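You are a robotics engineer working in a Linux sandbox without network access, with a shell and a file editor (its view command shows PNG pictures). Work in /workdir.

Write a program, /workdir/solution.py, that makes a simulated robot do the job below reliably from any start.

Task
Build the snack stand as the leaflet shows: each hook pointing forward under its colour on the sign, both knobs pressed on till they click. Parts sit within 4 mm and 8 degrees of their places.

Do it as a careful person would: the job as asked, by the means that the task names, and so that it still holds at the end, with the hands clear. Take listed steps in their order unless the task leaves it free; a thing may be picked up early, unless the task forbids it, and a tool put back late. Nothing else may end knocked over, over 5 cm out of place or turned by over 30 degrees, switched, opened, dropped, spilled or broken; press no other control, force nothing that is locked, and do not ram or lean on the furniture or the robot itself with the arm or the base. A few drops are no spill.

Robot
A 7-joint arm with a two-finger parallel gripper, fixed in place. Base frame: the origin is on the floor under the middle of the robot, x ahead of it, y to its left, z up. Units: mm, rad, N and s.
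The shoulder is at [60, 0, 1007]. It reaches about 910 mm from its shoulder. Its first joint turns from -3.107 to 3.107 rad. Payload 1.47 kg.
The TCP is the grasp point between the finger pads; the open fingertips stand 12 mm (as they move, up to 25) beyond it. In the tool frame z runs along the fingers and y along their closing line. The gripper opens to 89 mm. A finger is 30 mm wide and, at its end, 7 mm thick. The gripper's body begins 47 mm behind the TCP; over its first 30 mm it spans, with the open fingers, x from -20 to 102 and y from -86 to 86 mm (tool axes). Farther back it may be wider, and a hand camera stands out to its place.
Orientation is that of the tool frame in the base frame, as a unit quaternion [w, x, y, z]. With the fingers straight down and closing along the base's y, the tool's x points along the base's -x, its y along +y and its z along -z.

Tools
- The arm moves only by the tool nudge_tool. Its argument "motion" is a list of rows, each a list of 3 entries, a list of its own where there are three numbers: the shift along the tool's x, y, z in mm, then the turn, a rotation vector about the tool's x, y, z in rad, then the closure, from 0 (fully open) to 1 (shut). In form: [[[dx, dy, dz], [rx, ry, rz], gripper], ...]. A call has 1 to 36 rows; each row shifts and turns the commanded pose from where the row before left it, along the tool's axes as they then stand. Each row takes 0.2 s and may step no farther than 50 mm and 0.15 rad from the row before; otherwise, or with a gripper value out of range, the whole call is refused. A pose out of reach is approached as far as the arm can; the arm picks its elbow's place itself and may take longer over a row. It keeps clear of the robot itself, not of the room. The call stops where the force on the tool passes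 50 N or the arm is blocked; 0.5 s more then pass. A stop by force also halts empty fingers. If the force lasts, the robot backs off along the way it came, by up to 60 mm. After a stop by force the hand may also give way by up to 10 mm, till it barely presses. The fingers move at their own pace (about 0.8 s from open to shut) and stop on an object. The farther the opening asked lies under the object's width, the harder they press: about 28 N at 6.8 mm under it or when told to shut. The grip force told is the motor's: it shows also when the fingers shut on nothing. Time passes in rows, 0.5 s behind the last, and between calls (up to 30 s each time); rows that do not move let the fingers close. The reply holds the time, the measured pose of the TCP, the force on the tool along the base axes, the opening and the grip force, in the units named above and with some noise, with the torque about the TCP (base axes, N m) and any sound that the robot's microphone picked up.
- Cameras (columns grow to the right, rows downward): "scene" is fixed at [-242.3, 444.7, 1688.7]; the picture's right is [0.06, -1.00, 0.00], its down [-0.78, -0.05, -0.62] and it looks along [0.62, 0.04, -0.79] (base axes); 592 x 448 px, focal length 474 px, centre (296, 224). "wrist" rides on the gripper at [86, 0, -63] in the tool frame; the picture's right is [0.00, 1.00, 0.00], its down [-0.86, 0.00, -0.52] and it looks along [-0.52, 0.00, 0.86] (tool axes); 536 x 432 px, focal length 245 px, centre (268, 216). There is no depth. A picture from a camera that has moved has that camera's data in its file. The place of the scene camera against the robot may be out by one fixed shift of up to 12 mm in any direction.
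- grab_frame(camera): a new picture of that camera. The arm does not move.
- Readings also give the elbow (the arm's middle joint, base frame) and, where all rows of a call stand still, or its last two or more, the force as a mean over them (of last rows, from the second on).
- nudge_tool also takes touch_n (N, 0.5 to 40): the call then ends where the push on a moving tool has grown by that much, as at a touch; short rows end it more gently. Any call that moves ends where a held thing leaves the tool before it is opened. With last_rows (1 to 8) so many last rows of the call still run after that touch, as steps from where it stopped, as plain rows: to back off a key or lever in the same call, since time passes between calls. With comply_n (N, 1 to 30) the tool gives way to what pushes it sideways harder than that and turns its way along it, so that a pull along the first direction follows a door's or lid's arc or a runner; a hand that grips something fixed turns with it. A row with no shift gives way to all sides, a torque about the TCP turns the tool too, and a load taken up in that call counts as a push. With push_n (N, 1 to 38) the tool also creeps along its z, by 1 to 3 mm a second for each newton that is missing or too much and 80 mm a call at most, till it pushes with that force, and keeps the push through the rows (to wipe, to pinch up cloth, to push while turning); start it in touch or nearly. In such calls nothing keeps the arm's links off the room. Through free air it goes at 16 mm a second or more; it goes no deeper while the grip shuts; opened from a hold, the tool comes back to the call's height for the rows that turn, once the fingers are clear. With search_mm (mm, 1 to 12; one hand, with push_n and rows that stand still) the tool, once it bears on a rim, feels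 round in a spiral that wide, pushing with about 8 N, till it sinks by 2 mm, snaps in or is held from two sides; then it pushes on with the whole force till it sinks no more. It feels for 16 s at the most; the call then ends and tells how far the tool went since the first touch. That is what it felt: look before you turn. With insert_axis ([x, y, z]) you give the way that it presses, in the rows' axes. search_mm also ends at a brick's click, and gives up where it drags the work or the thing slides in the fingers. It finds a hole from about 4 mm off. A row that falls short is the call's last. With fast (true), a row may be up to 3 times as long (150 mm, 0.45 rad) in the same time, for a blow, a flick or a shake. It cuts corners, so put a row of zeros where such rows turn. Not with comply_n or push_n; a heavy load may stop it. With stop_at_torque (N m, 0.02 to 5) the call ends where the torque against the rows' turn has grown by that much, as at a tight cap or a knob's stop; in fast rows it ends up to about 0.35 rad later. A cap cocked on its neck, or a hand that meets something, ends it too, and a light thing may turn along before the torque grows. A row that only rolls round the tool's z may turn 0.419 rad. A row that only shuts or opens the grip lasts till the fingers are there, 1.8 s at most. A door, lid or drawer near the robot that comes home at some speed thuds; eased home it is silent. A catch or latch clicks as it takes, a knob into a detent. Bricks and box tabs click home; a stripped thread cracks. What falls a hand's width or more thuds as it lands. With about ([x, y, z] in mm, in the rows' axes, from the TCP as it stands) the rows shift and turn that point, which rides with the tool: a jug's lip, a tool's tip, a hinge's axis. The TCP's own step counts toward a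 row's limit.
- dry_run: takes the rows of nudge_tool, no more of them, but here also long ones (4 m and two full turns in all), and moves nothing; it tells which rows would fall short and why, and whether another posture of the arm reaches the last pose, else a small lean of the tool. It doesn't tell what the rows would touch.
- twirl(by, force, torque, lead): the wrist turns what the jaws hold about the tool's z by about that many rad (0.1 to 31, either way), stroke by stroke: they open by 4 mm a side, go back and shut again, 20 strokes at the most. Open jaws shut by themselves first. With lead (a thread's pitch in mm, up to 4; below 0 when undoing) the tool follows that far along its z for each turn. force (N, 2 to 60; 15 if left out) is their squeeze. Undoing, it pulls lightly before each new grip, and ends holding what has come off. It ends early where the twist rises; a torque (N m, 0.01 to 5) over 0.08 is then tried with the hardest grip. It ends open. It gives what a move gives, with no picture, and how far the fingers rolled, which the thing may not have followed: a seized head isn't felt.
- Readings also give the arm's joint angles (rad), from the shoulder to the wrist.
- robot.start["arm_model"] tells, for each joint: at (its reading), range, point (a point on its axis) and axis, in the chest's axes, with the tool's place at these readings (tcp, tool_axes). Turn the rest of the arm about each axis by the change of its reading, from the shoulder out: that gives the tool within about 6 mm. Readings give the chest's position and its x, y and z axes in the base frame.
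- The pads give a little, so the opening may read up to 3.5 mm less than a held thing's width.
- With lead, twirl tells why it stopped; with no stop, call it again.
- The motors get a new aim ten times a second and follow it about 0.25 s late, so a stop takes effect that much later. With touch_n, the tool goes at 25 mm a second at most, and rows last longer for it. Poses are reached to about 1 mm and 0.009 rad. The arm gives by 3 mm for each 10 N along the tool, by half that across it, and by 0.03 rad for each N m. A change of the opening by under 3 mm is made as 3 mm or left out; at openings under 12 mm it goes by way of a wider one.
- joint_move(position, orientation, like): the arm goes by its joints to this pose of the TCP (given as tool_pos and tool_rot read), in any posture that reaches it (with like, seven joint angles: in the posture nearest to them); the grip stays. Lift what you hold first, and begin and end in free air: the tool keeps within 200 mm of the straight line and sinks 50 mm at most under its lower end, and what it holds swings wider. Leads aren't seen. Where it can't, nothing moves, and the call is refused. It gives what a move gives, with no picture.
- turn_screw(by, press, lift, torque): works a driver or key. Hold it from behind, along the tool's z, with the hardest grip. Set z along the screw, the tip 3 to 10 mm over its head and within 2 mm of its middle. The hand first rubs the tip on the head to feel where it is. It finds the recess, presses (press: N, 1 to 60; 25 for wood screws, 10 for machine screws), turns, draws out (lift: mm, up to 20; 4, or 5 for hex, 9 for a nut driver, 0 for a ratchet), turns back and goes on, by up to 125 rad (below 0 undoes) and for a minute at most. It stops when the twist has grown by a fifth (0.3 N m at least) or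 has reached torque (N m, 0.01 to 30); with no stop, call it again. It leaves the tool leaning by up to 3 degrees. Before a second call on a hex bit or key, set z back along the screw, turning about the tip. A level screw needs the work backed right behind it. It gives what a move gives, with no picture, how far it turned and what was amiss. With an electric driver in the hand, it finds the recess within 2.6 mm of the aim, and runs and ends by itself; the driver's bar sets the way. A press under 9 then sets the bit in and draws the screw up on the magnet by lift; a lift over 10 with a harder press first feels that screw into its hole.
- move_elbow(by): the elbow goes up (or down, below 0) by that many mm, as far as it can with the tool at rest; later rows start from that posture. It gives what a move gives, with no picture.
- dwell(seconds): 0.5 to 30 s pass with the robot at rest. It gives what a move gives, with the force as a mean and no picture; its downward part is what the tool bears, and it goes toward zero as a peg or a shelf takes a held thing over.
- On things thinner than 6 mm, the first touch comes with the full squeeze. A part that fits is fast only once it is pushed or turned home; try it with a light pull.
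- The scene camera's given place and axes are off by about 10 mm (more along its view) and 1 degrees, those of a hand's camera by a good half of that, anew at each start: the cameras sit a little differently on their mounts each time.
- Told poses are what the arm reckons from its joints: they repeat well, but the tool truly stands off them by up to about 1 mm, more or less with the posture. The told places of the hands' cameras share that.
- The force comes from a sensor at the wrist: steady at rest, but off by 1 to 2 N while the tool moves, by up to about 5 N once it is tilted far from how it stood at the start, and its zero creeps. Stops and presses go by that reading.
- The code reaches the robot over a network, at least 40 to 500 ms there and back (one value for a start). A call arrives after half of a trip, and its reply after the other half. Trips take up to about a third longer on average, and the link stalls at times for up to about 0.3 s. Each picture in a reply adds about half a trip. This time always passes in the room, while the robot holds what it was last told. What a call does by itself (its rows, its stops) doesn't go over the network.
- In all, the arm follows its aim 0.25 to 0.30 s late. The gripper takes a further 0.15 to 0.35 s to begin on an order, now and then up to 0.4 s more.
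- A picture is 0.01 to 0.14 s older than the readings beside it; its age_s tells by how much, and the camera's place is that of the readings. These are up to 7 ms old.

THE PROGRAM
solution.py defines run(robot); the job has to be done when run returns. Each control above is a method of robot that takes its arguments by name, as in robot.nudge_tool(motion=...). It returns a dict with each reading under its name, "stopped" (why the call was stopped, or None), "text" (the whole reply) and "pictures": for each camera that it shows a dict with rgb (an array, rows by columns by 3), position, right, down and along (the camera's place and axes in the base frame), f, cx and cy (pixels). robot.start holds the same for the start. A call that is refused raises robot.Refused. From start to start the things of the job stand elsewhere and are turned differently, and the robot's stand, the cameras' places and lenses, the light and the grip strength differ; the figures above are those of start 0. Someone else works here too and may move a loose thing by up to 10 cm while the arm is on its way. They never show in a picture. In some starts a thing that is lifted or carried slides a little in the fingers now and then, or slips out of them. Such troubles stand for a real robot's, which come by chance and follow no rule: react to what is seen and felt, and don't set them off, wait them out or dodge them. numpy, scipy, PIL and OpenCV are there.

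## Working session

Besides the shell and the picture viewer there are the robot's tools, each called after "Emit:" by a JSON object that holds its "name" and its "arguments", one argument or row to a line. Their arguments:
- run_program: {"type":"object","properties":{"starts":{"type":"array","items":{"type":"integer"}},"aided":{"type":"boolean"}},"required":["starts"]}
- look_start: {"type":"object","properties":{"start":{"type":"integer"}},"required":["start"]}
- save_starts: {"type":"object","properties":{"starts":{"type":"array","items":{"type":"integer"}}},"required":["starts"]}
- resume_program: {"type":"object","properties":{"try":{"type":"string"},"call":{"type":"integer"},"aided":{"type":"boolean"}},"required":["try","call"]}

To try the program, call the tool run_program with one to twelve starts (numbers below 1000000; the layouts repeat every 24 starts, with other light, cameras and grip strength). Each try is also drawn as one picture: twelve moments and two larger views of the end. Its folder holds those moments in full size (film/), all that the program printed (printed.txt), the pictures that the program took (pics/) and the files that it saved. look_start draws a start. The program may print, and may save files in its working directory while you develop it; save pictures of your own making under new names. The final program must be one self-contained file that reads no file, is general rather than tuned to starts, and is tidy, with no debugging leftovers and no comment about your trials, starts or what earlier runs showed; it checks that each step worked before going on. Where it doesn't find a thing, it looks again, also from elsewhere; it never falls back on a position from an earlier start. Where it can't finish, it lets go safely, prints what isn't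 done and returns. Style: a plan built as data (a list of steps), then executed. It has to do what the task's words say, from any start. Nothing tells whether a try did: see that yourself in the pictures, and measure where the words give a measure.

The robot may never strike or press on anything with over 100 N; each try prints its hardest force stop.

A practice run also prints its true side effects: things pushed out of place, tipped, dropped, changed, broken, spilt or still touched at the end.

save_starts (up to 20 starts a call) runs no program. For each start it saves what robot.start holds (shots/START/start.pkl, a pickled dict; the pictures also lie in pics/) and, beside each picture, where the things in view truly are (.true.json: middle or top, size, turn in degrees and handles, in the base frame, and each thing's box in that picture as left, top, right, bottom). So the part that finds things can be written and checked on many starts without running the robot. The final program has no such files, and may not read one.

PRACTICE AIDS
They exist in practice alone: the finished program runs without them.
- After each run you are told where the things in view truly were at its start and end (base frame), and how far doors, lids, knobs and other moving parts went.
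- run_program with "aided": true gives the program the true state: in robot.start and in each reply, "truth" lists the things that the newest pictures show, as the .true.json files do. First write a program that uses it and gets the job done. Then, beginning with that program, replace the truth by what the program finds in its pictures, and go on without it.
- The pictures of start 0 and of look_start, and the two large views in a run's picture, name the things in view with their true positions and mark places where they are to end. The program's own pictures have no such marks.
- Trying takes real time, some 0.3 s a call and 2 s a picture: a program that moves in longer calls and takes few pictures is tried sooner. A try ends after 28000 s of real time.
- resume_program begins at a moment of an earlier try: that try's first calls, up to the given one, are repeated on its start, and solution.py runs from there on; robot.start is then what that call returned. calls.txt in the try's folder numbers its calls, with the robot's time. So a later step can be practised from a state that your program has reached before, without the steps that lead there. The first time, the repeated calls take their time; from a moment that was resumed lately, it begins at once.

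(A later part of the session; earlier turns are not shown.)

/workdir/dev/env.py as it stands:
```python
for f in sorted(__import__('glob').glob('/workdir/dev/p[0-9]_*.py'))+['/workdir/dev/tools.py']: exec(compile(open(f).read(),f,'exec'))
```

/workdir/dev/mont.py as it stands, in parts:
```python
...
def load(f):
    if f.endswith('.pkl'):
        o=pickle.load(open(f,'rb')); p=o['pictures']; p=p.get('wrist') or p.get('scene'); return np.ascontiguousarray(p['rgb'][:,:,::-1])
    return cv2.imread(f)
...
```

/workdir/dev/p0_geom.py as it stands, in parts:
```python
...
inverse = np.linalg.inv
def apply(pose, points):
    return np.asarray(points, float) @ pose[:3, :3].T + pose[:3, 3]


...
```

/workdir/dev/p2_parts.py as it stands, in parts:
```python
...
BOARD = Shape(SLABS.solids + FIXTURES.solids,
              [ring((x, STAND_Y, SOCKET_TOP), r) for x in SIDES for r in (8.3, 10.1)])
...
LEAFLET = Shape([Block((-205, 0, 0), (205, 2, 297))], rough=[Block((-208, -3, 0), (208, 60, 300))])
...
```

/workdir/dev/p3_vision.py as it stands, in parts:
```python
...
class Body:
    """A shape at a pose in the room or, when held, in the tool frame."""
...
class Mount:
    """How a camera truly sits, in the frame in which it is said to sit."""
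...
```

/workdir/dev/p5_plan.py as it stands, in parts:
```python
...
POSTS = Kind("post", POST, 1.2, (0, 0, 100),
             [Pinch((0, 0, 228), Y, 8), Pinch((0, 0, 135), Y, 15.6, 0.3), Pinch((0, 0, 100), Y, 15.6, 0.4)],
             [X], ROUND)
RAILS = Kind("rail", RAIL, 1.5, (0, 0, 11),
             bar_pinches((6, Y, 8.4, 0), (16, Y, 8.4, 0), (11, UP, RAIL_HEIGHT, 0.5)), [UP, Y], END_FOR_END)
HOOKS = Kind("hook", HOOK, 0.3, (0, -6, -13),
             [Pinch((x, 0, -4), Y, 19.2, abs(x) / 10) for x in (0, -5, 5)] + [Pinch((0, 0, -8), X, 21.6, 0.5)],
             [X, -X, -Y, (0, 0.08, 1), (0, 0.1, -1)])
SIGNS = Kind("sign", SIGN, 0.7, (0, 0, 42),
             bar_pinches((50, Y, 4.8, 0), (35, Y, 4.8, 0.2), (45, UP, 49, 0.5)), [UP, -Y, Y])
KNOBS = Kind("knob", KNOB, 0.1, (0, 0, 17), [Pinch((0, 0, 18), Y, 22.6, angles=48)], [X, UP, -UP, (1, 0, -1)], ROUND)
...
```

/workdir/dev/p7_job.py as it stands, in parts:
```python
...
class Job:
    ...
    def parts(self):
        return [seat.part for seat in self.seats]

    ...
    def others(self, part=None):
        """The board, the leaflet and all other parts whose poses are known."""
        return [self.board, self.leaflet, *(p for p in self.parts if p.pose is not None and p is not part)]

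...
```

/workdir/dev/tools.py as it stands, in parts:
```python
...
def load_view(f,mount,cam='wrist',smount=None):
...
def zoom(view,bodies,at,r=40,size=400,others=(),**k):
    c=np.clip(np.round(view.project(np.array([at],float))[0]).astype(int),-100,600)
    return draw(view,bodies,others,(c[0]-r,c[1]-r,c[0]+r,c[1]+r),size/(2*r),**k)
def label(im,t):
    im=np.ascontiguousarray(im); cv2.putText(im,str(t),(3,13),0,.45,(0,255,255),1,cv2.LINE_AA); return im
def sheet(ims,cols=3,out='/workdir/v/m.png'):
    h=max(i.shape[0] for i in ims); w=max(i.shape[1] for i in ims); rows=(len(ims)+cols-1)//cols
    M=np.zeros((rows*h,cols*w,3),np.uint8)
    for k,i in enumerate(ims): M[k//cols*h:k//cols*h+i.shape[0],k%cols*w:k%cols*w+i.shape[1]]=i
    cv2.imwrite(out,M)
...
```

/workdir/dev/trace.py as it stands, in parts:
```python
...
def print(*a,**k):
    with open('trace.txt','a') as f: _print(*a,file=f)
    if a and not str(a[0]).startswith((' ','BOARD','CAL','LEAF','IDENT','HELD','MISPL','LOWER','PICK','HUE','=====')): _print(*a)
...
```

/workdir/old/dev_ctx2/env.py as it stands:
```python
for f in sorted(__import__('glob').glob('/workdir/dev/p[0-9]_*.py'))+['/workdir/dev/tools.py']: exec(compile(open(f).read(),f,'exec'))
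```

View /workdir/runs/010_start2/film.png

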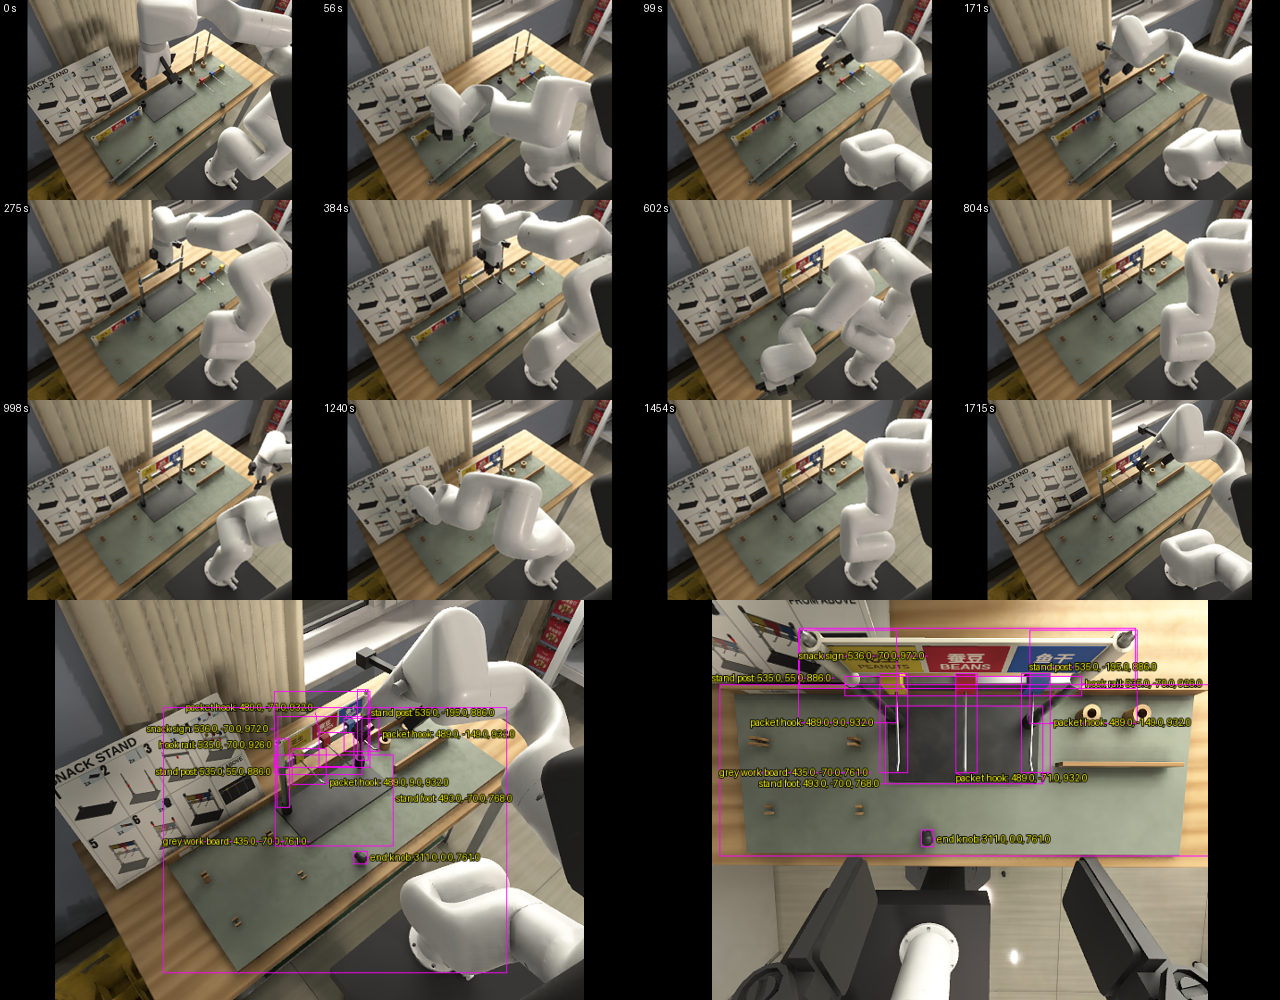

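```bash
cd /workdir; grep -n "IDENT knob" runs/010_start2/trace.txt | cut -c1-200 | head -40; grep -v "refit\|picture" runs/010_start2/trace.txt | cut -c1-200 | sed -n '30,44p;261,285p'
```

```text
69:IDENT knob True [194.1, -146.4, 11.6] [857, -1422, 832] [0.6, 0.72] | est-true [-0.5, -0.1, -0.5] true [188.0, -159.0, 12.0] yaw 148.0 tilt 90
86:IDENT knob True [-74.0, -110.3, 11.7] [1297, -1170, 1273] [0.57, 0.58] | est-true [-0.6, -0.4, -0.3] true [-72.0, -124.0, 12.0] yaw 5.0 tilt 90
430:IDENT knob False [115.6, -158.9, 6.6] [1105, -1106, 1269] [] | est-true [185.6, -49.0, -4.3] true [-70.0, -124.0, 13.0] yaw -84.0 tilt 90
458:IDENT knob False [324.9, -190.0, -3.4] [-1073, -1060, -1285] [] | est-true [395.0, -52.4, -13.5] true [-70.0, -124.0, 13.0] yaw -84.0 tilt 90
475:IDENT knob False [-319.7, 151.2, -0.7] [-1150, -1180, -1217] [] | est-true [-250.0, 289.0, -12.7] true [-70.0, -124.0, 13.0] yaw -84.0 tilt 90
492:IDENT knob False [-301.2, -160.4, -7.6] [1192, -1186, 1220] [] | est-true [-231.2, -50.6, -20.0] true [-70.0, -124.0, 13.0] yaw -84.0 tilt 90
521:IDENT knob False [-601.1, 36.1, 13.8] [1636, -1625, 872] [] | est-true [-531.0, 148.2, -6.8] true [-70.0, -124.0, 13.0] yaw -84.0 tilt 90
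539:IDENT knob False [416.2, -188.7, -1.6] [-1192, -1192, -1218] [] | est-true [486.2, -50.9, -14.1] true [-70.0, -124.0, 13.0] yaw -84.0 tilt 90
556:IDENT knob False [-439.4, -322.4, 3.7] [-512, -1519, -506] [] | est-true [-380.5, -190.2, -9.2] true [-70.0, -124.0, 13.0] yaw -84.0 tilt 90
584:IDENT knob False [364.7, -284.5, 2.2] [-846, -1366, -878] [] | est-true [428.5, -148.1, -10.1] true [-70.0, -124.0, 13.0] yaw -84.0 tilt 90
601:IDENT knob False [-308.5, -159.6, 10.7] [1189, -1189, 1229] [] | est-true [-238.5, -49.8, -1.6] true [-70.0, -124.0, 13.0] yaw -84.0 tilt 90
618:IDENT knob False [349.3, -286.2, 2.9] [-844, -1366, -872] [] | est-true [413.0, -149.9, -9.4] true [-70.0, -124.0, 13.0] yaw -84.0 tilt 90
650:IDENT knob False [365.1, -283.1, 2.6] [-843, -1349, -901] [] | est-true [429.1, -146.7, -9.5] true [-70.0, -124.0, 13.0] yaw -84.0 tilt 90
667:IDENT knob False [348.5, -284.9, 2.3] [-837, -1361, -869] [] | est-true [412.2, -148.7, -9.9] true [-70.0, -124.0, 13.0] yaw -84.0 tilt 90
684:IDENT knob False [-440.8, -320.5, 3.4] [-508, -1524, -502] [] | est-true [-382.0, -188.3, -9.5] true [-70.0, -124.0, 13.0] yaw -84.0 tilt 90
713:IDENT knob False [-589.1, -41.5, 2.2] [1594, -887, 1612] [] | est-true [-511.8, 70.4, -10.4] true [-70.0, -124.0, 13.0] yaw -84.0 tilt 90
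731:IDENT knob False [366.5, -286.5, 2.5] [-824, -1408, -825] [] | est-true [429.7, -150.5, -10.3] true [-70.0, -124.0, 13.0] yaw -84.0 tilt 90
748:IDENT knob False [-306.6, -160.4, -8.0] [1174, -1182, 1221] [] | est-true [-236.7, -50.6, -20.2] true [-70.0, -124.0, 13.0] yaw -84.0 tilt 90
776:IDENT knob False [360.6, -284.8, 3.2] [-851, -1329, -915] [] | est-true [424.8, -148.3, -8.6] true [-70.0, -124.0, 13.0] yaw -84.0 tilt 90
793:IDENT knob False [-592.1, -38.4, 2.3] [1591, -889, 1610] [] | est-true [-514.8, 73.4, -10.3] true [-70.0, -124.0, 13.0] yaw -84.0 tilt 90
811:IDENT knob False [307.3, -189.4, -4.6] [-1092, -1087, -1282] [] | est-true [377.3, -51.8, -15.1] true [-70.0, -124.0, 13.0] yaw -84.0 tilt 90
843:IDENT knob False [329.1, -190.1, -2.8] [-1084, -1066, -1290] [] | est-true [399.2, -52.5, -13.0] true [-70.0, -124.0, 13.0] yaw -84.0 tilt 90
860:IDENT knob True [-313.1, 153.0, -4.6] [-1038, -1059, -1293] [0.42, 0.39] | est-true [-243.3, 290.5, -14.4] true [-70.0, -124.0, 13.0] yaw -84.0 tilt 90
882:IDENT knob False [-374.7, 151.7, 4.9] [-1215, -1214, -1202] [] | est-true [-304.8, 289.5, -8.0] true [-70.0, -124.0, 13.0] yaw -84.0 tilt 90
910:IDENT knob False [362.3, -285.9, 2.6] [-821, -1411, -820] [] | est-true [425.4, -149.9, -10.2] true [-70.0, -124.0, 13.0] yaw -84.0 tilt 90
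927:IDENT knob False [-353.4, 152.2, -3.1] [-1046, -1059, -1294] [] | est-true [-283.6, 289.7, -12.9] true [-70.0, -124.0, 13.0] yaw -84.0 tilt 90
944:IDENT knob False [-435.7, 114.5, 24.6] [-2628, -708, -1096] [] | est-true [-357.1, 243.4, 2.0] true [-70.0, -124.0, 13.0] yaw -84.0 tilt 90
972:IDENT knob False [328.9, -190.0, -3.2] [-1078, -1061, -1286] [] | est-true [398.9, -52.4, -13.3] true [-70.0, -124.0, 13.0] yaw -84.0 tilt 90
989:IDENT knob False [418.8, -188.8, -2.6] [-1194, -1193, -1212] [] | est-true [488.7, -51.1, -15.1] true [-70.0, -124.0, 13.0] yaw -84.0 tilt 90
1006:IDENT knob False [-348.4, 151.9, -0.3] [-1141, -1183, -1204] [] | est-true [-278.9, 289.6, -12.3] true [-70.0, -124.0, 13.0] yaw -84.0 tilt 90
1035:IDENT knob False [-301.0, -160.3, -7.4] [1191, -1189, 1216] [] | est-true [-231.1, -50.5, -19.9] true [-70.0, -124.0, 13.0] yaw -84.0 tilt 90
1052:IDENT knob False [367.2, -283.3, 3.0] [-847, -1357, -882] [] | est-true [431.1, -147.0, -9.2] true [-70.0, -124.0, 13.0] yaw -84.0 tilt 90
1069:IDENT knob False [417.6, -189.6, -4.0] [-1078, -1067, -1286] [] | est-true [487.7, -52.0, -14.3] true [-70.0, -124.0, 13.0] yaw -84.0 tilt 90
1101:IDENT knob False [-386.9, 175.7, 3.1] [1056, -1120, 1240] [] | est-true [-317.6, 285.7, -7.6] true [-70.0, -124.0, 13.0] yaw -84.0 tilt 90
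1119:IDENT knob False [362.7, -285.2, 2.0] [-817, -1411, -820] [] | est-true [425.8, -149.3, -10.8] true [-70.0, -124.0, 13.0] yaw -84.0 tilt 90
1136:IDENT knob False [-292.4, 172.8, 9.8] [1113, -1142, 1251] [] | est-true [-222.6, 282.7, -1.4] true [-70.0, -124.0, 13.0] yaw -84.0 tilt 90
1164:IDENT knob False [362.6, -284.8, 1.9] [-815, -1413, -823] [] | est-true [425.7, -148.9, -10.9] true [-70.0, -124.0, 13.0] yaw -84.0 tilt 90
1181:IDENT knob False [422.1, -188.8, -2.5] [-1198, -1201, -1214] [] | est-true [492.1, -51.0, -15.1] true [-70.0, -124.0, 13.0] yaw -84.0 tilt 90
1199:IDENT knob False [-272.3, 173.4, -3.5] [1140, -1125, 1254] [] | est-true [-202.2, 283.2, -14.9] true [-70.0, -124.0, 13.0] yaw -84.0 tilt 90
1227:IDENT knob False [368.7, -283.5, 2.2] [-822, -1409, -824] [] | est-true [431.8, -147.6, -10.6] true [-70.0, -124.0, 13.0] yaw -84.0 tilt 90
  #30 nudge30  t=81.7 p=[231.0, -293.3, 846.5] F=[0.2, -0.1, -0.2] M=[0.01, 0.03, 0.0] o=88.8/0.0 q=[-0.7, -0.3, -0.4, 2.7, -0.1, 0.7, -1.6] ez=1303
IDENT knob True [194.1, -146.4, 11.6] [857, -1422, 832] [0.6, 0.72] | est-true [-0.5, -0.1, -0.5] true [188.0, -159.0, 12.0] yaw 148.0 tilt 90
  #32 nudge9  t=86.7 p=[312.9, -51.4, 851.7] F=[-0.3, -0.1, -0.1] M=[0.01, -0.05, 0.0] o=88.8/0.1 q=[-0.2, -0.6, -0.0, 2.9, -0.0, 0.8, -1.7] ez=1280
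  #34 nudge30  t=93.7 p=[304.6, 7.2, 834.3] F=[0.0, -0.3, 0.0] M=[0.02, -0.01, 0.01] o=88.8/0.1 q=[-0.4, -0.7, 0.5, 3.0, 0.4, 0.8, 1.2] ez=1268
IDENT knob True [-74.0, -110.3, 11.7] [1297, -1170, 1273] [0.57, 0.58] | est-true [-0.6, -0.4, -0.3] true [-72.0, -124.0, 12.0] yaw 5.0 tilt 90
  #36 nudge16  t=98.3 p=[375.8, -72.4, 1108.7] F=[0.0, 0.1, -0.3] M=[-0.04, -0.04, 0.01] o=88.8/0.2 q=[-0.1, -0.9, -0.1, 2.5, -0.0, 1.1, -0.2] ez=1231
  #37 joint0  t=99.5 p=[374.6, -70.1, 1108.1] F=[-0.2, -0.2, -0.2] M=[0.0, -0.07, 0.03] o=88.8/0.1 q=[-0.3, -0.9, 0.0, 2.5, 0.2, 1.1, -0.4] ez=1232
  #38 nudge16  t=103.6 p=[506.4, 268.7, 939.5] F=[0.3, 0.2, -0.1] M=[-0.05, 0.03, 0.0] o=88.8/0.0 q=[0.1, 0.2, 0.5, 1.9, -0.1, 1.1, -0.8] ez=1283
  #40 nudge25  t=109.6 p=[514.6, 182.5, 940.4] F=[0.2, 0.0, -0.2] M=[-0.02, 0.04, 0.01] o=88.8/0.0 q=[0.1, 0.1, 0.2, 2.0, -0.0, 1.0, 1.4] ez=1294
IDENT sign True [-295.2, 59.8, 0.1] [-1, -2, 2] [0.66, 0.7] | est-true [-0.1, -0.2, -0.6] true [-295.0, 60.0, 36.0] yaw -90.0 tilt 0
  #42 nudge11  t=113.0 p=[347.8, 303.4, 873.3] F=[-0.1, 0.3, -0.1] M=[-0.07, -0.03, -0.01] o=88.8/0.1 q=[0.5, 0.2, 0.7, 2.3, -1.1, 1.2, 2.5] ez=1290
HUES [None, None, None, 0.79, 0.03, -2.45, None, None, None]
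  #44 nudge15  t=116.9 p=[376.3, -71.5, 1109.1] F=[0.2, -0.2, 0.0] M=[0.0, 0.01, 0.01] o=88.8/0.1 q=[0.6, -1.1, -0.5, 2.5, -0.6, 1.3, 0.3] ez=1183
  #45 joint0  t=118.9 p=[374.4, -69.8, 1108.0] F=[-0.1, 0.1, -0.5] M=[-0.04, -0.08, 0.0] o=88.8/0.0 q=[-0.3, -0.9, 0.0, 2.5, 0.2, 1.1, -0.4] ez=1232
  #46 nudge1  t=120.1 p=[375.8, -70.1, 1108.1] F=[0.0, 0.1, -0.3] M=[-0.03, -0.03, 0.01] o=88.8/0.1 q=[-0.3, -0.9, 0.0, 2.5, 0.2, 1.1, -0.4] ez=1232
  #260 joint0  t=518.1 p=[375.0, -70.3, 1108.5] F=[0.4, 0.3, -1.3] M=[-0.04, -0.05, -0.02] o=88.8/0.1 q=[-0.3, -0.9, 0.0, 2.5, 0.2, 1.1, -0.4] ez=1232
===== install left knob cpu 32
  #261 nudge13  t=521.5 p=[235.1, -292.1, 850.2] F=[0.3, 0.5, -1.1] M=[-0.06, 0.03, -0.01] o=88.8/0.1 q=[-0.4, -0.3, -0.7, 2.7, -0.3, 0.7, -1.5] ez=1299
  #263 nudge30  t=528.5 p=[276.2, -250.0, 832.2] F=[0.0, 0.2, -1.5] M=[-0.03, -0.01, -0.01] o=88.8/0.0 q=[-0.7, -0.2, -0.1, 2.7, -0.0, 0.6, 1.6] ez=1304
IDENT knob False [115.6, -158.9, 6.6] [1105, -1106, 1269] [] | est-true [185.6, -49.0, -4.3] true [-70.0, -124.0, 13.0] yaw -84.0 tilt 90
  #265 nudge19  t=534.0 p=[424.4, 173.8, 926.2] F=[0.2, 0.3, -1.6] M=[-0.04, 0.01, -0.01] o=88.8/0.1 q=[0.0, -0.2, 0.4, 2.3, 0.1, 1.0, 1.3] ez=1304
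  #267 nudge12  t=537.3 p=[372.1, -75.3, 933.7] F=[0.3, 0.5, -1.6] M=[-0.13, -0.03, -0.04] o=88.8/0.0 q=[-0.2, -0.7, 0.0, 2.8, -0.2, 0.8, 0.7] ez=1266
  #269 nudge20  t=542.3 p=[356.0, -396.1, 925.6] F=[0.5, 0.0, -1.8] M=[0.01, 0.04, -0.02] o=88.8/0.0 q=[-0.6, 0.1, -0.3, 2.0, 0.1, 1.0, 1.4] ez=1291
  #271 nudge36  t=550.6 p=[337.2, 146.8, 926.5] F=[0.5, 0.3, -1.4] M=[-0.05, 0.04, -0.01] o=88.8/0.1 q=[0.4, -0.5, 0.0, 2.6, 0.0, 1.0, -0.7] ez=1290
  #272 nudge10  t=553.5 p=[580.0, 145.3, 926.9] F=[0.3, 0.1, -1.6] M=[-0.01, 0.03, -0.01] o=88.8/0.0 q=[0.3, 0.3, -0.1, 1.8, 0.0, 1.1, -0.9] ez=1276
  #274 nudge31  t=561.5 p=[608.2, -243.6, 925.1] F=[0.0, 0.2, -1.5] M=[-0.04, -0.03, -0.02] o=88.8/0.0 q=[-0.1, 0.5, -0.4, 1.5, 0.2, 1.2, -0.6] ez=1240
  #276 nudge27  t=569.0 p=[261.3, -478.1, 823.5] F=[0.3, 0.4, -2.0] M=[-0.05, 0.03, -0.01] o=88.8/0.1 q=[-0.4, 0.5, -0.9, 2.0, 0.5, 0.9, 0.7] ez=1245
  #278 nudge26  t=575.9 p=[259.6, -493.0, 823.6] F=[0.5, 0.1, -1.7] M=[-0.01, 0.05, -0.01] o=88.8/0.1 q=[-0.8, 0.4, -0.4, 2.0, 0.2, 0.8, -1.7] ez=1255
IDENT knob False [324.9, -190.0, -3.4] [-1073, -1060, -1285] [] | est-true [395.0, -52.4, -13.5] true [-70.0, -124.0, 13.0] yaw -84.0 tilt 90
  #280 nudge36  t=584.7 p=[537.8, 337.1, 851.8] F=[0.3, 0.8, -1.7] M=[-0.09, 0.02, -0.01] o=88.8/0.1 q=[0.1, 0.6, 0.7, 1.7, -0.4, 1.0, 1.3] ez=1224
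  #282 nudge25  t=590.8 p=[583.4, 340.1, 879.4] F=[0.6, 0.5, -1.8] M=[-0.06, 0.07, -0.01] o=88.8/0.0 q=[-0.1, 0.9, 1.1, 1.4, -0.8, 1.3, -1.0] ez=1169
IDENT knob False [-319.7, 151.2, -0.7] [-1150, -1180, -1217] [] | est-true [-250.0, 289.0, -12.7] true [-70.0, -124.0, 13.0] yaw -84.0 tilt 90
  #284 nudge12  t=594.6 p=[254.1, 284.3, 843.7] F=[0.3, 0.4, -1.9] M=[-0.06, 0.03, 0.0] o=88.8/0.0 q=[-0.9, 0.7, 1.9, 2.6, -0.8, 1.0, -1.0] ez=1245
  #286 nudge30  t=601.6 p=[198.3, 303.7, 825.8] F=[0.4, 0.8, -1.9] M=[-0.09, 0.04, -0.01] o=88.8/0.0 q=[-1.3, 0.3, 2.4, 2.7, -0.3, 0.6, 1.7] ez=1300
IDENT knob False [-301.2, -160.4, -7.6] [1192, -1186, 1220] [] | est-true [-231.2, -50.6, -20.0] true [-70.0, -124.0, 13.0] yaw -84.0 tilt 90
  #288 nudge10  t=605.0 p=[424.9, 173.8, 925.1] F=[0.5, 0.3, -1.7] M=[-0.03, 0.04, -0.01] o=88.8/0.0 q=[-1.6, 0.3, 2.1, 2.3, -0.3, 1.0, 1.6] ez=1292
  #290 nudge12  t=608.3 p=[372.5, -74.3, 933.5] F=[0.4, 0.5, -1.8] M=[-0.13, -0.04, -0.03] o=88.8/0.0 q=[-2.3, 1.1, 2.3, 2.7, -1.0, 1.3, 1.3] ez=1181
  #292 nudge20  t=613.4 p=[355.5, -395.4, 925.1] F=[0.5, 0.4, -1.2] M=[-0.06, 0.04, 0.0] o=88.8/0.1 q=[-2.2, 0.8, 1.6, 2.0, -0.9, 1.3, 2.0] ez=1207
  #294 nudge36  t=621.7 p=[337.4, 147.5, 925.7] F=[0.2, 0.7, -1.6] M=[-0.09, 0.01, 0.0] o=88.8/0.0 q=[-1.4, 1.1, 2.1, 2.6, -0.9, 1.4, 0.1] ez=1167
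  #295 nudge10  t=624.4 p=[580.3, 145.3, 925.5] F=[0.8, 0.2, -1.7] M=[-0.03, 0.07, -0.01] o=88.8/0.1 q=[-0.8, 1.0, 1.5, 1.7, -1.0, 1.5, -0.3] ez=1169
```

```bash
cd /workdir; grep -v "picture" runs/010_start0/trace.txt | cut -c1-260 | sed -n '/IDENT sign/,$p' | head -40
```

```text
IDENT sign True [-294.9, 58.8, -0.2] [-21, -2, 0] [0.66, 0.6] | est-true [0.7, -1.4, -0.5] true [-296.0, 61.0, 35.0] yaw -45.0 tilt 0
  #39 nudge1  t=97.6 p=[192.3, 534.9, 870.5] F=[0.0, -0.7, -1.7] M=[0.22, -0.06, 0.0] o=88.7/0.1 q=[-0.9, -0.3, 2.3, 2.2, 2.7, 0.2, -2.5] ez=1274
HUES [None, None, None, 0.87, -0.01, -2.47, None, None, None]
  #41 nudge11  t=99.6 p=[233.0, 497.1, 931.3] F=[0.1, -0.6, -1.7] M=[0.21, -0.05, 0.01] o=88.7/0.1 q=[-1.3, -0.0, 2.7, 2.3, 1.8, -0.1, -1.6] ez=1297 out of reach, approached as far as the arm can: row 3 (row 3: the arm can't take that pose from this posture; s
read the sign: the arm fell short
  #42 nudge8  t=103.1 p=[350.4, 391.9, 1109.7] F=[0.5, -0.8, -0.7] M=[0.12, 0.02, 0.04] o=88.7/0.1 q=[-0.2, -0.6, 0.9, 2.1, 0.6, 1.0, -0.3] ez=1268
  #43 nudge1  t=104.3 p=[350.0, 392.4, 1108.9] F=[0.5, -0.5, -0.9] M=[0.1, 0.01, 0.03] o=88.7/0.1 q=[-0.2, -0.6, 0.9, 2.1, 0.6, 1.0, -0.3] ez=1268
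===== install left post cpu 18
  #44 nudge8  t=106.9 p=[530.8, 284.3, 1003.6] F=[0.6, -0.8, -0.8] M=[0.13, 0.02, 0.07] o=88.7/0.0 q=[-0.6, -0.2, 1.1, 2.3, 0.4, 0.4, -0.3] ez=1299
  #46 nudge5  t=110.1 p=[637.4, 350.1, 1027.6] F=[0.4, -0.3, -0.5] M=[0.04, 0.03, 0.02] o=88.7/0.0 q=[-0.1, 0.6, 0.9, 1.3, -0.6, 1.1, 0.3] ez=1223
      refit post 0.47/147 [229.5, 106.8, -1.0] [-20, 4, 6]
      refit post 0.47/147 [229.5, 106.8, -1.0] [-20, 4, 6]
IDENT post True [229.5, 106.8, -1.0] [-20, 4, 6] [0.68, 0.15] | est-true [0.4, -1.6, -0.8] true [230.0, 111.0, 131.0] yaw -45.0 tilt 0
PICK post cost 0.1 (0, 0, 228) spot [0.0, 0.0, 8.0] tilt 0.24 -> 0.26 goal [-125.0, 100.0, 5.5] [0, 0, -1309]
  #48 nudge1  t=113.5 p=[637.3, 350.0, 1026.6] F=[0.3, -0.6, -0.4] M=[0.08, 0.03, 0.02] o=35.6/0.1 q=[-0.1, 0.6, 0.9, 1.3, -0.6, 1.1, 0.3] ez=1223
  #49 nudge1  t=114.5 p=[623.7, 343.3, 1026.6] F=[0.3, -0.4, -0.5] M=[0.04, 0.03, 0.01] o=35.6/0.1 q=[-0.1, 0.6, 0.9, 1.3, -0.6, 1.2, 0.3] ez=1226
      refit post 0.38/209 [229.5, 106.7, -1.2] [-19, 4, 10]
fit the left post: the post is not where it was
  #51 nudge12  t=118.0 p=[351.0, 391.9, 1108.3] F=[0.4, -1.0, -0.8] M=[0.13, -0.02, 0.06] o=35.6/0.0 q=[-0.2, -0.6, 0.9, 2.1, 0.5, 1.0, -0.2] ez=1273
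===== install left post cpu 19
  #52 nudge1  t=120.2 p=[350.5, 392.2, 1109.0] F=[0.3, -0.5, -0.6] M=[0.09, 0.01, 0.02] o=88.4/0.0 q=[-0.2, -0.6, 0.9, 2.1, 0.5, 1.0, -0.2] ez=1273
  #53 nudge9  t=123.6 p=[565.4, 307.5, 1002.5] F=[0.0, -1.0, -1.7] M=[0.2, -0.16, 0.1] o=88.7/0.1 q=[0.3, 0.0, 0.2, 2.4, -0.2, -0.2, 0.2] ez=1298
  #55 nudge6  t=126.0 p=[636.4, 351.0, 1024.8] F=[0.3, -0.4, -0.4] M=[0.07, 0.03, 0.02] o=88.7/0.0 q=[0.2, 0.5, 0.4, 1.3, -0.2, 1.1, 0.1] ez=1241
      refit post 0.47/154 [229.5, 107.1, -2.0] [-16, 3, 16]
      refit post 0.47/154 [229.5, 107.1, -2.0] [-16, 3, 16]
IDENT post True [229.5, 107.1, -2.0] [-16, 3, 16] [0.64, 0.22] | est-true [0.3, -1.7, -1.7] true [230.0, 111.0, 131.0] yaw -45.0 tilt 0
PICK post cost 0.1 (0, 0, 228) spot [0.0, 0.0, 8.0] tilt 0.25 -> 0.26 goal [-125.0, 100.0, 5.5] [0, 0, -1309]
  #57 nudge1  t=128.8 p=[637.3, 350.8, 1024.7] F=[0.3, -0.1, -0.4] M=[0.01, 0.02, 0.01] o=36.4/0.0 q=[0.2, 0.5, 0.4, 1.3, -0.2, 1.0, 0.1] ez=1241
  #58 nudge1  t=129.8 p=[623.4, 342.5, 1026.7] F=[0.6, -0.2, -0.4] M=[0.02, 0.03, -0.01] o=36.4/0.1 q=[0.2, 0.5, 0.4, 1.3, -0.2, 1.1, 0.1] ez=1244
      refit post 0.39/213 [229.5, 106.8, -2.0] [-18, 4, 21]
fit the left post: the post is not where it was
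  #60 nudge13  t=133.7 p=[350.2, 392.1, 1108.1] F=[0.3, -0.2, -0.5] M=[0.05, 0.03, 0.01] o=36.4/0.0 q=[0.3, -0.4, 0.6, 2.1, 0.2, 0.9, 0.0] ez=1296
===== install left post cpu 20
  #61 nudge1  t=135.2 p=[350.6, 391.6, 1108.3] F=[0.4, -0.6, -0.5] M=[0.09, 0.03, 0.04] o=88.4/0.2 q=[0.3, -0.4, 0.6, 2.1, 0.2, 0.9, 0.0] ez=1296
  #62 nudge9  t=138.2 p=[565.5, 306.2, 1001.8] F=[0.8, -0.6, -0.8] M=[0.12, -0.01, 0.11] o=88.4/0.0 q=[0.1, 0.0, 0.4, 2.4, -0.1, -0.2, 0.1] ez=1298
  #64 nudge6  t=140.8 p=[636.6, 350.3, 1024.2] F=[0.9, -0.7, -0.1] M=[0.09, 0.1, 0.04] o=88.4/0.1 q=[0.2, 0.5, 0.5, 1.3, -0.3, 1.1, 0.2] ez=1239
      refit post 0.45/155 [229.7, 106.8, -2.1] [-18, 4, 35]
      refit post 0.45/155 [229.7, 106.8, -2.1] [-18, 4, 35]
IDENT post True [229.7, 106.8, -2.1] [-18, 4, 35] [0.65, 0.17] | est-true [0.4, -1.8, -1.9] true [230.0, 111.0, 131.0] yaw -45.0 tilt 0
PICK post cost 0.1 (0, 0, 228) spot [0.0, 0.0, 8.0] tilt 0.24 -> 0.26 goal [-125.0, 100.0, 5.5] [0, 0, -1309]
```

```bash
cd /workdir; cat > /tmp/hist.py <<'E'
import sys,pickle,glob
d=sys.argv[1]; name=sys.argv[2]; last=None
for f in sorted(glob.glob(d+'/p[0-9]*.pkl')):
    o=pickle.load(open(f,'rb'))
    T=[(t['centre'],t['yaw'],t['tilt']) for t in o.get('truth') or [] if t['name']==name]
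    if T!=last and T: print(f[-8:],o.get('time_s'),o['tool'][:3,3].round(),T); last=T
E
python3 /tmp/hist.py runs/010_start2 'end knob' | head -50; echo; python3 /tmp/hist.py runs/009_start0 'end knob'; echo;  python3 /tmp/hist.py runs/009_start2 'end knob'; echo; python3 /tmp/hist.py runs/010_start0 'end knob' | head -20; grep -n "heard" runs/010_start2/trace.txt | cut -c1-250
```

```text
p001.pkl None [ 378.   89. 1117.] [([311.0, 2.0, 760.0], 5.0, 90), ([276.0, -258.0, 760.0], 148.0, 90)]
p060.pkl None [ 486.   55. 1039.] [([311.0, 0.0, 760.0], -84.0, 90), ([277.0, -256.0, 760.0], 62.0, 90)]
p162.pkl None [487.   8. 987.] [([311.0, 0.0, 761.0], -84.0, 90), ([277.0, -256.0, 760.0], 62.0, 90)]
p245.pkl None [ 487.  -32. 1089.] [([311.0, 0.0, 761.0], -84.0, 90), ([-80.0, -299.0, 11.0], 59.0, 81)]

p001.pkl None [ 463.    0. 1012.] [([414.0, 334.0, 760.0], 53.0, 90), ([453.0, 292.0, 760.0], 58.0, 90)]
p029.pkl None [455. 291. 821.] [([414.0, 334.0, 760.0], -28.0, 90), ([417.0, 256.0, 761.0], -59.0, 90)]

p001.pkl None [ 378.   89. 1117.] [([311.0, 2.0, 760.0], 5.0, 90), ([276.0, -258.0, 760.0], 148.0, 90)]

p001.pkl None [ 463.    0. 1012.] [([414.0, 334.0, 760.0], 53.0, 90), ([453.0, 292.0, 760.0], 58.0, 90)]
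386:  #242 nudge1  t=486.0 p=[496.1, 262.9, 804.8] F=[-0.6, 0.3, -1.1] M=[-0.18, 0.11, 0.01] o=4.0/26.0 q=[0.1, 0.4, 0.5, 2.1, -0.3, 0.7, -0.8] ez=1257 heard: thud
```

```bash
cd /workdir; cat >> dev/tools.py <<'E'
KINDS={k.name:k for k in (POSTS,RAILS,HOOKS,SIGNS,KNOBS)}
def load_state(f):
    s=pickle.load(open(f,'rb')); d=f.rsplit('/',1)[0]
    class S: pass
    o=S(); o.raw=s; o.mount=Mount(s['mount']); o.board=Body(BOARD,s['board']); o.leaflet=Body(LEAFLET,s['leaflet'])
    o.parts=[Body(KINDS[n].shape,p,h) for n,p,h in s['parts']]
    def view(n):
        v=load_view(f'{d}/p{n:03d}.pkl',o.mount)
        if s['lens'] is not None: v.tool=v.told@inverse(s['lens'])
        v.n=n; return v
    o.view=view
    o.others=lambda p=None:[o.board,o.leaflet]+[q for q in o.parts if q.pose is not None and q is not p]
    return o
E
ls runs/010_start0/s*; cat > /tmp/t1.py <<'E'
exec(open('/workdir/dev/env.py').read())
S=load_state('/workdir/runs/010_start0/s047_ident.pkl')
p=S.parts[0]
ims=[]
for n in (45,47,50):
    v=S.view(n); ims.append(label(zoom(v,[p],apply(p.pose,(0,0,170)),r=130,size=520,others=S.others(p)),n))
    ims.append(label(zoom(v,[],apply(p.pose,(0,0,170)),r=130,size=520,others=S.others(p)),n))
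sheet(ims[::2]+ims[1::2],3)
E
OMP_NUM_THREADS=1 python3 /tmp/t1.py; grep "CAL\|BOARD" runs/010_start0/trace.txt
```

```text
runs/010_start0/s020_survey.pkl
runs/010_start0/s025_ident.pkl
runs/010_start0/s029_ident.pkl
runs/010_start0/s033_ident.pkl
runs/010_start0/s038_ident.pkl
runs/010_start0/s047_ident.pkl
runs/010_start0/s056_ident.pkl
runs/010_start0/s065_ident.pkl
runs/010_start0/s074_ident.pkl
runs/010_start0/s083_ident.pkl
runs/010_start0/s092_ident.pkl
runs/010_start0/s101_ident.pkl
runs/010_start0/s110_ident.pkl
runs/010_start0/s119_ident.pkl
runs/010_start0/solution.py
BOARD [386.34 422.97 737.26] yaw -0.7888 support 0.51
BOARD [402.99 438.49 743.91] yaw -0.7997 support 0.38
CAL [393.59 434.4  742.84] yaw -0.7995 mount [0.95 1.55 0.27] [-18.    -9.48  -1.55] support 0.46
CAL [392.27 431.17 750.19] yaw -0.8076 mount [ 2.5   5.75 -6.35] [-17.09 -10.74   6.19] support 0.47
CAL [392.41 431.13 750.99] yaw -0.8082 mount [ 2.38  6.07 -7.14] [-16.57 -10.57   7.04] support 0.40
CAL [391.25 432.6  747.  ] yaw -0.8046 mount [ 2.25  5.32 -2.65] [-16.49 -11.76   2.6 ] support 0.38
CAL [392.41 433.36 749.58] yaw -0.7857 mount [ 0.28  6.43 -5.34] [-12.48  -6.42 -14.67] support 0.48
CAL [392.12 433.83 748.77] yaw -0.7855 mount [-0.09  6.42 -4.27] [-11.91  -6.55 -15.33] support 0.47
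CAL [392.12 433.81 748.78] yaw -0.7855 mount [-0.07  6.41 -4.27] [-11.94  -6.61 -15.25] support 0.47
CAL [392.12 433.88 748.75] yaw -0.7851 mount [-0.15  6.42 -4.21] [-11.89  -6.55 -15.45] support 0.47
CAL [392.12 433.88 748.75] yaw -0.7851 mount [-0.15  6.42 -4.21] [-11.9   -6.55 -15.45] support 0.47
```

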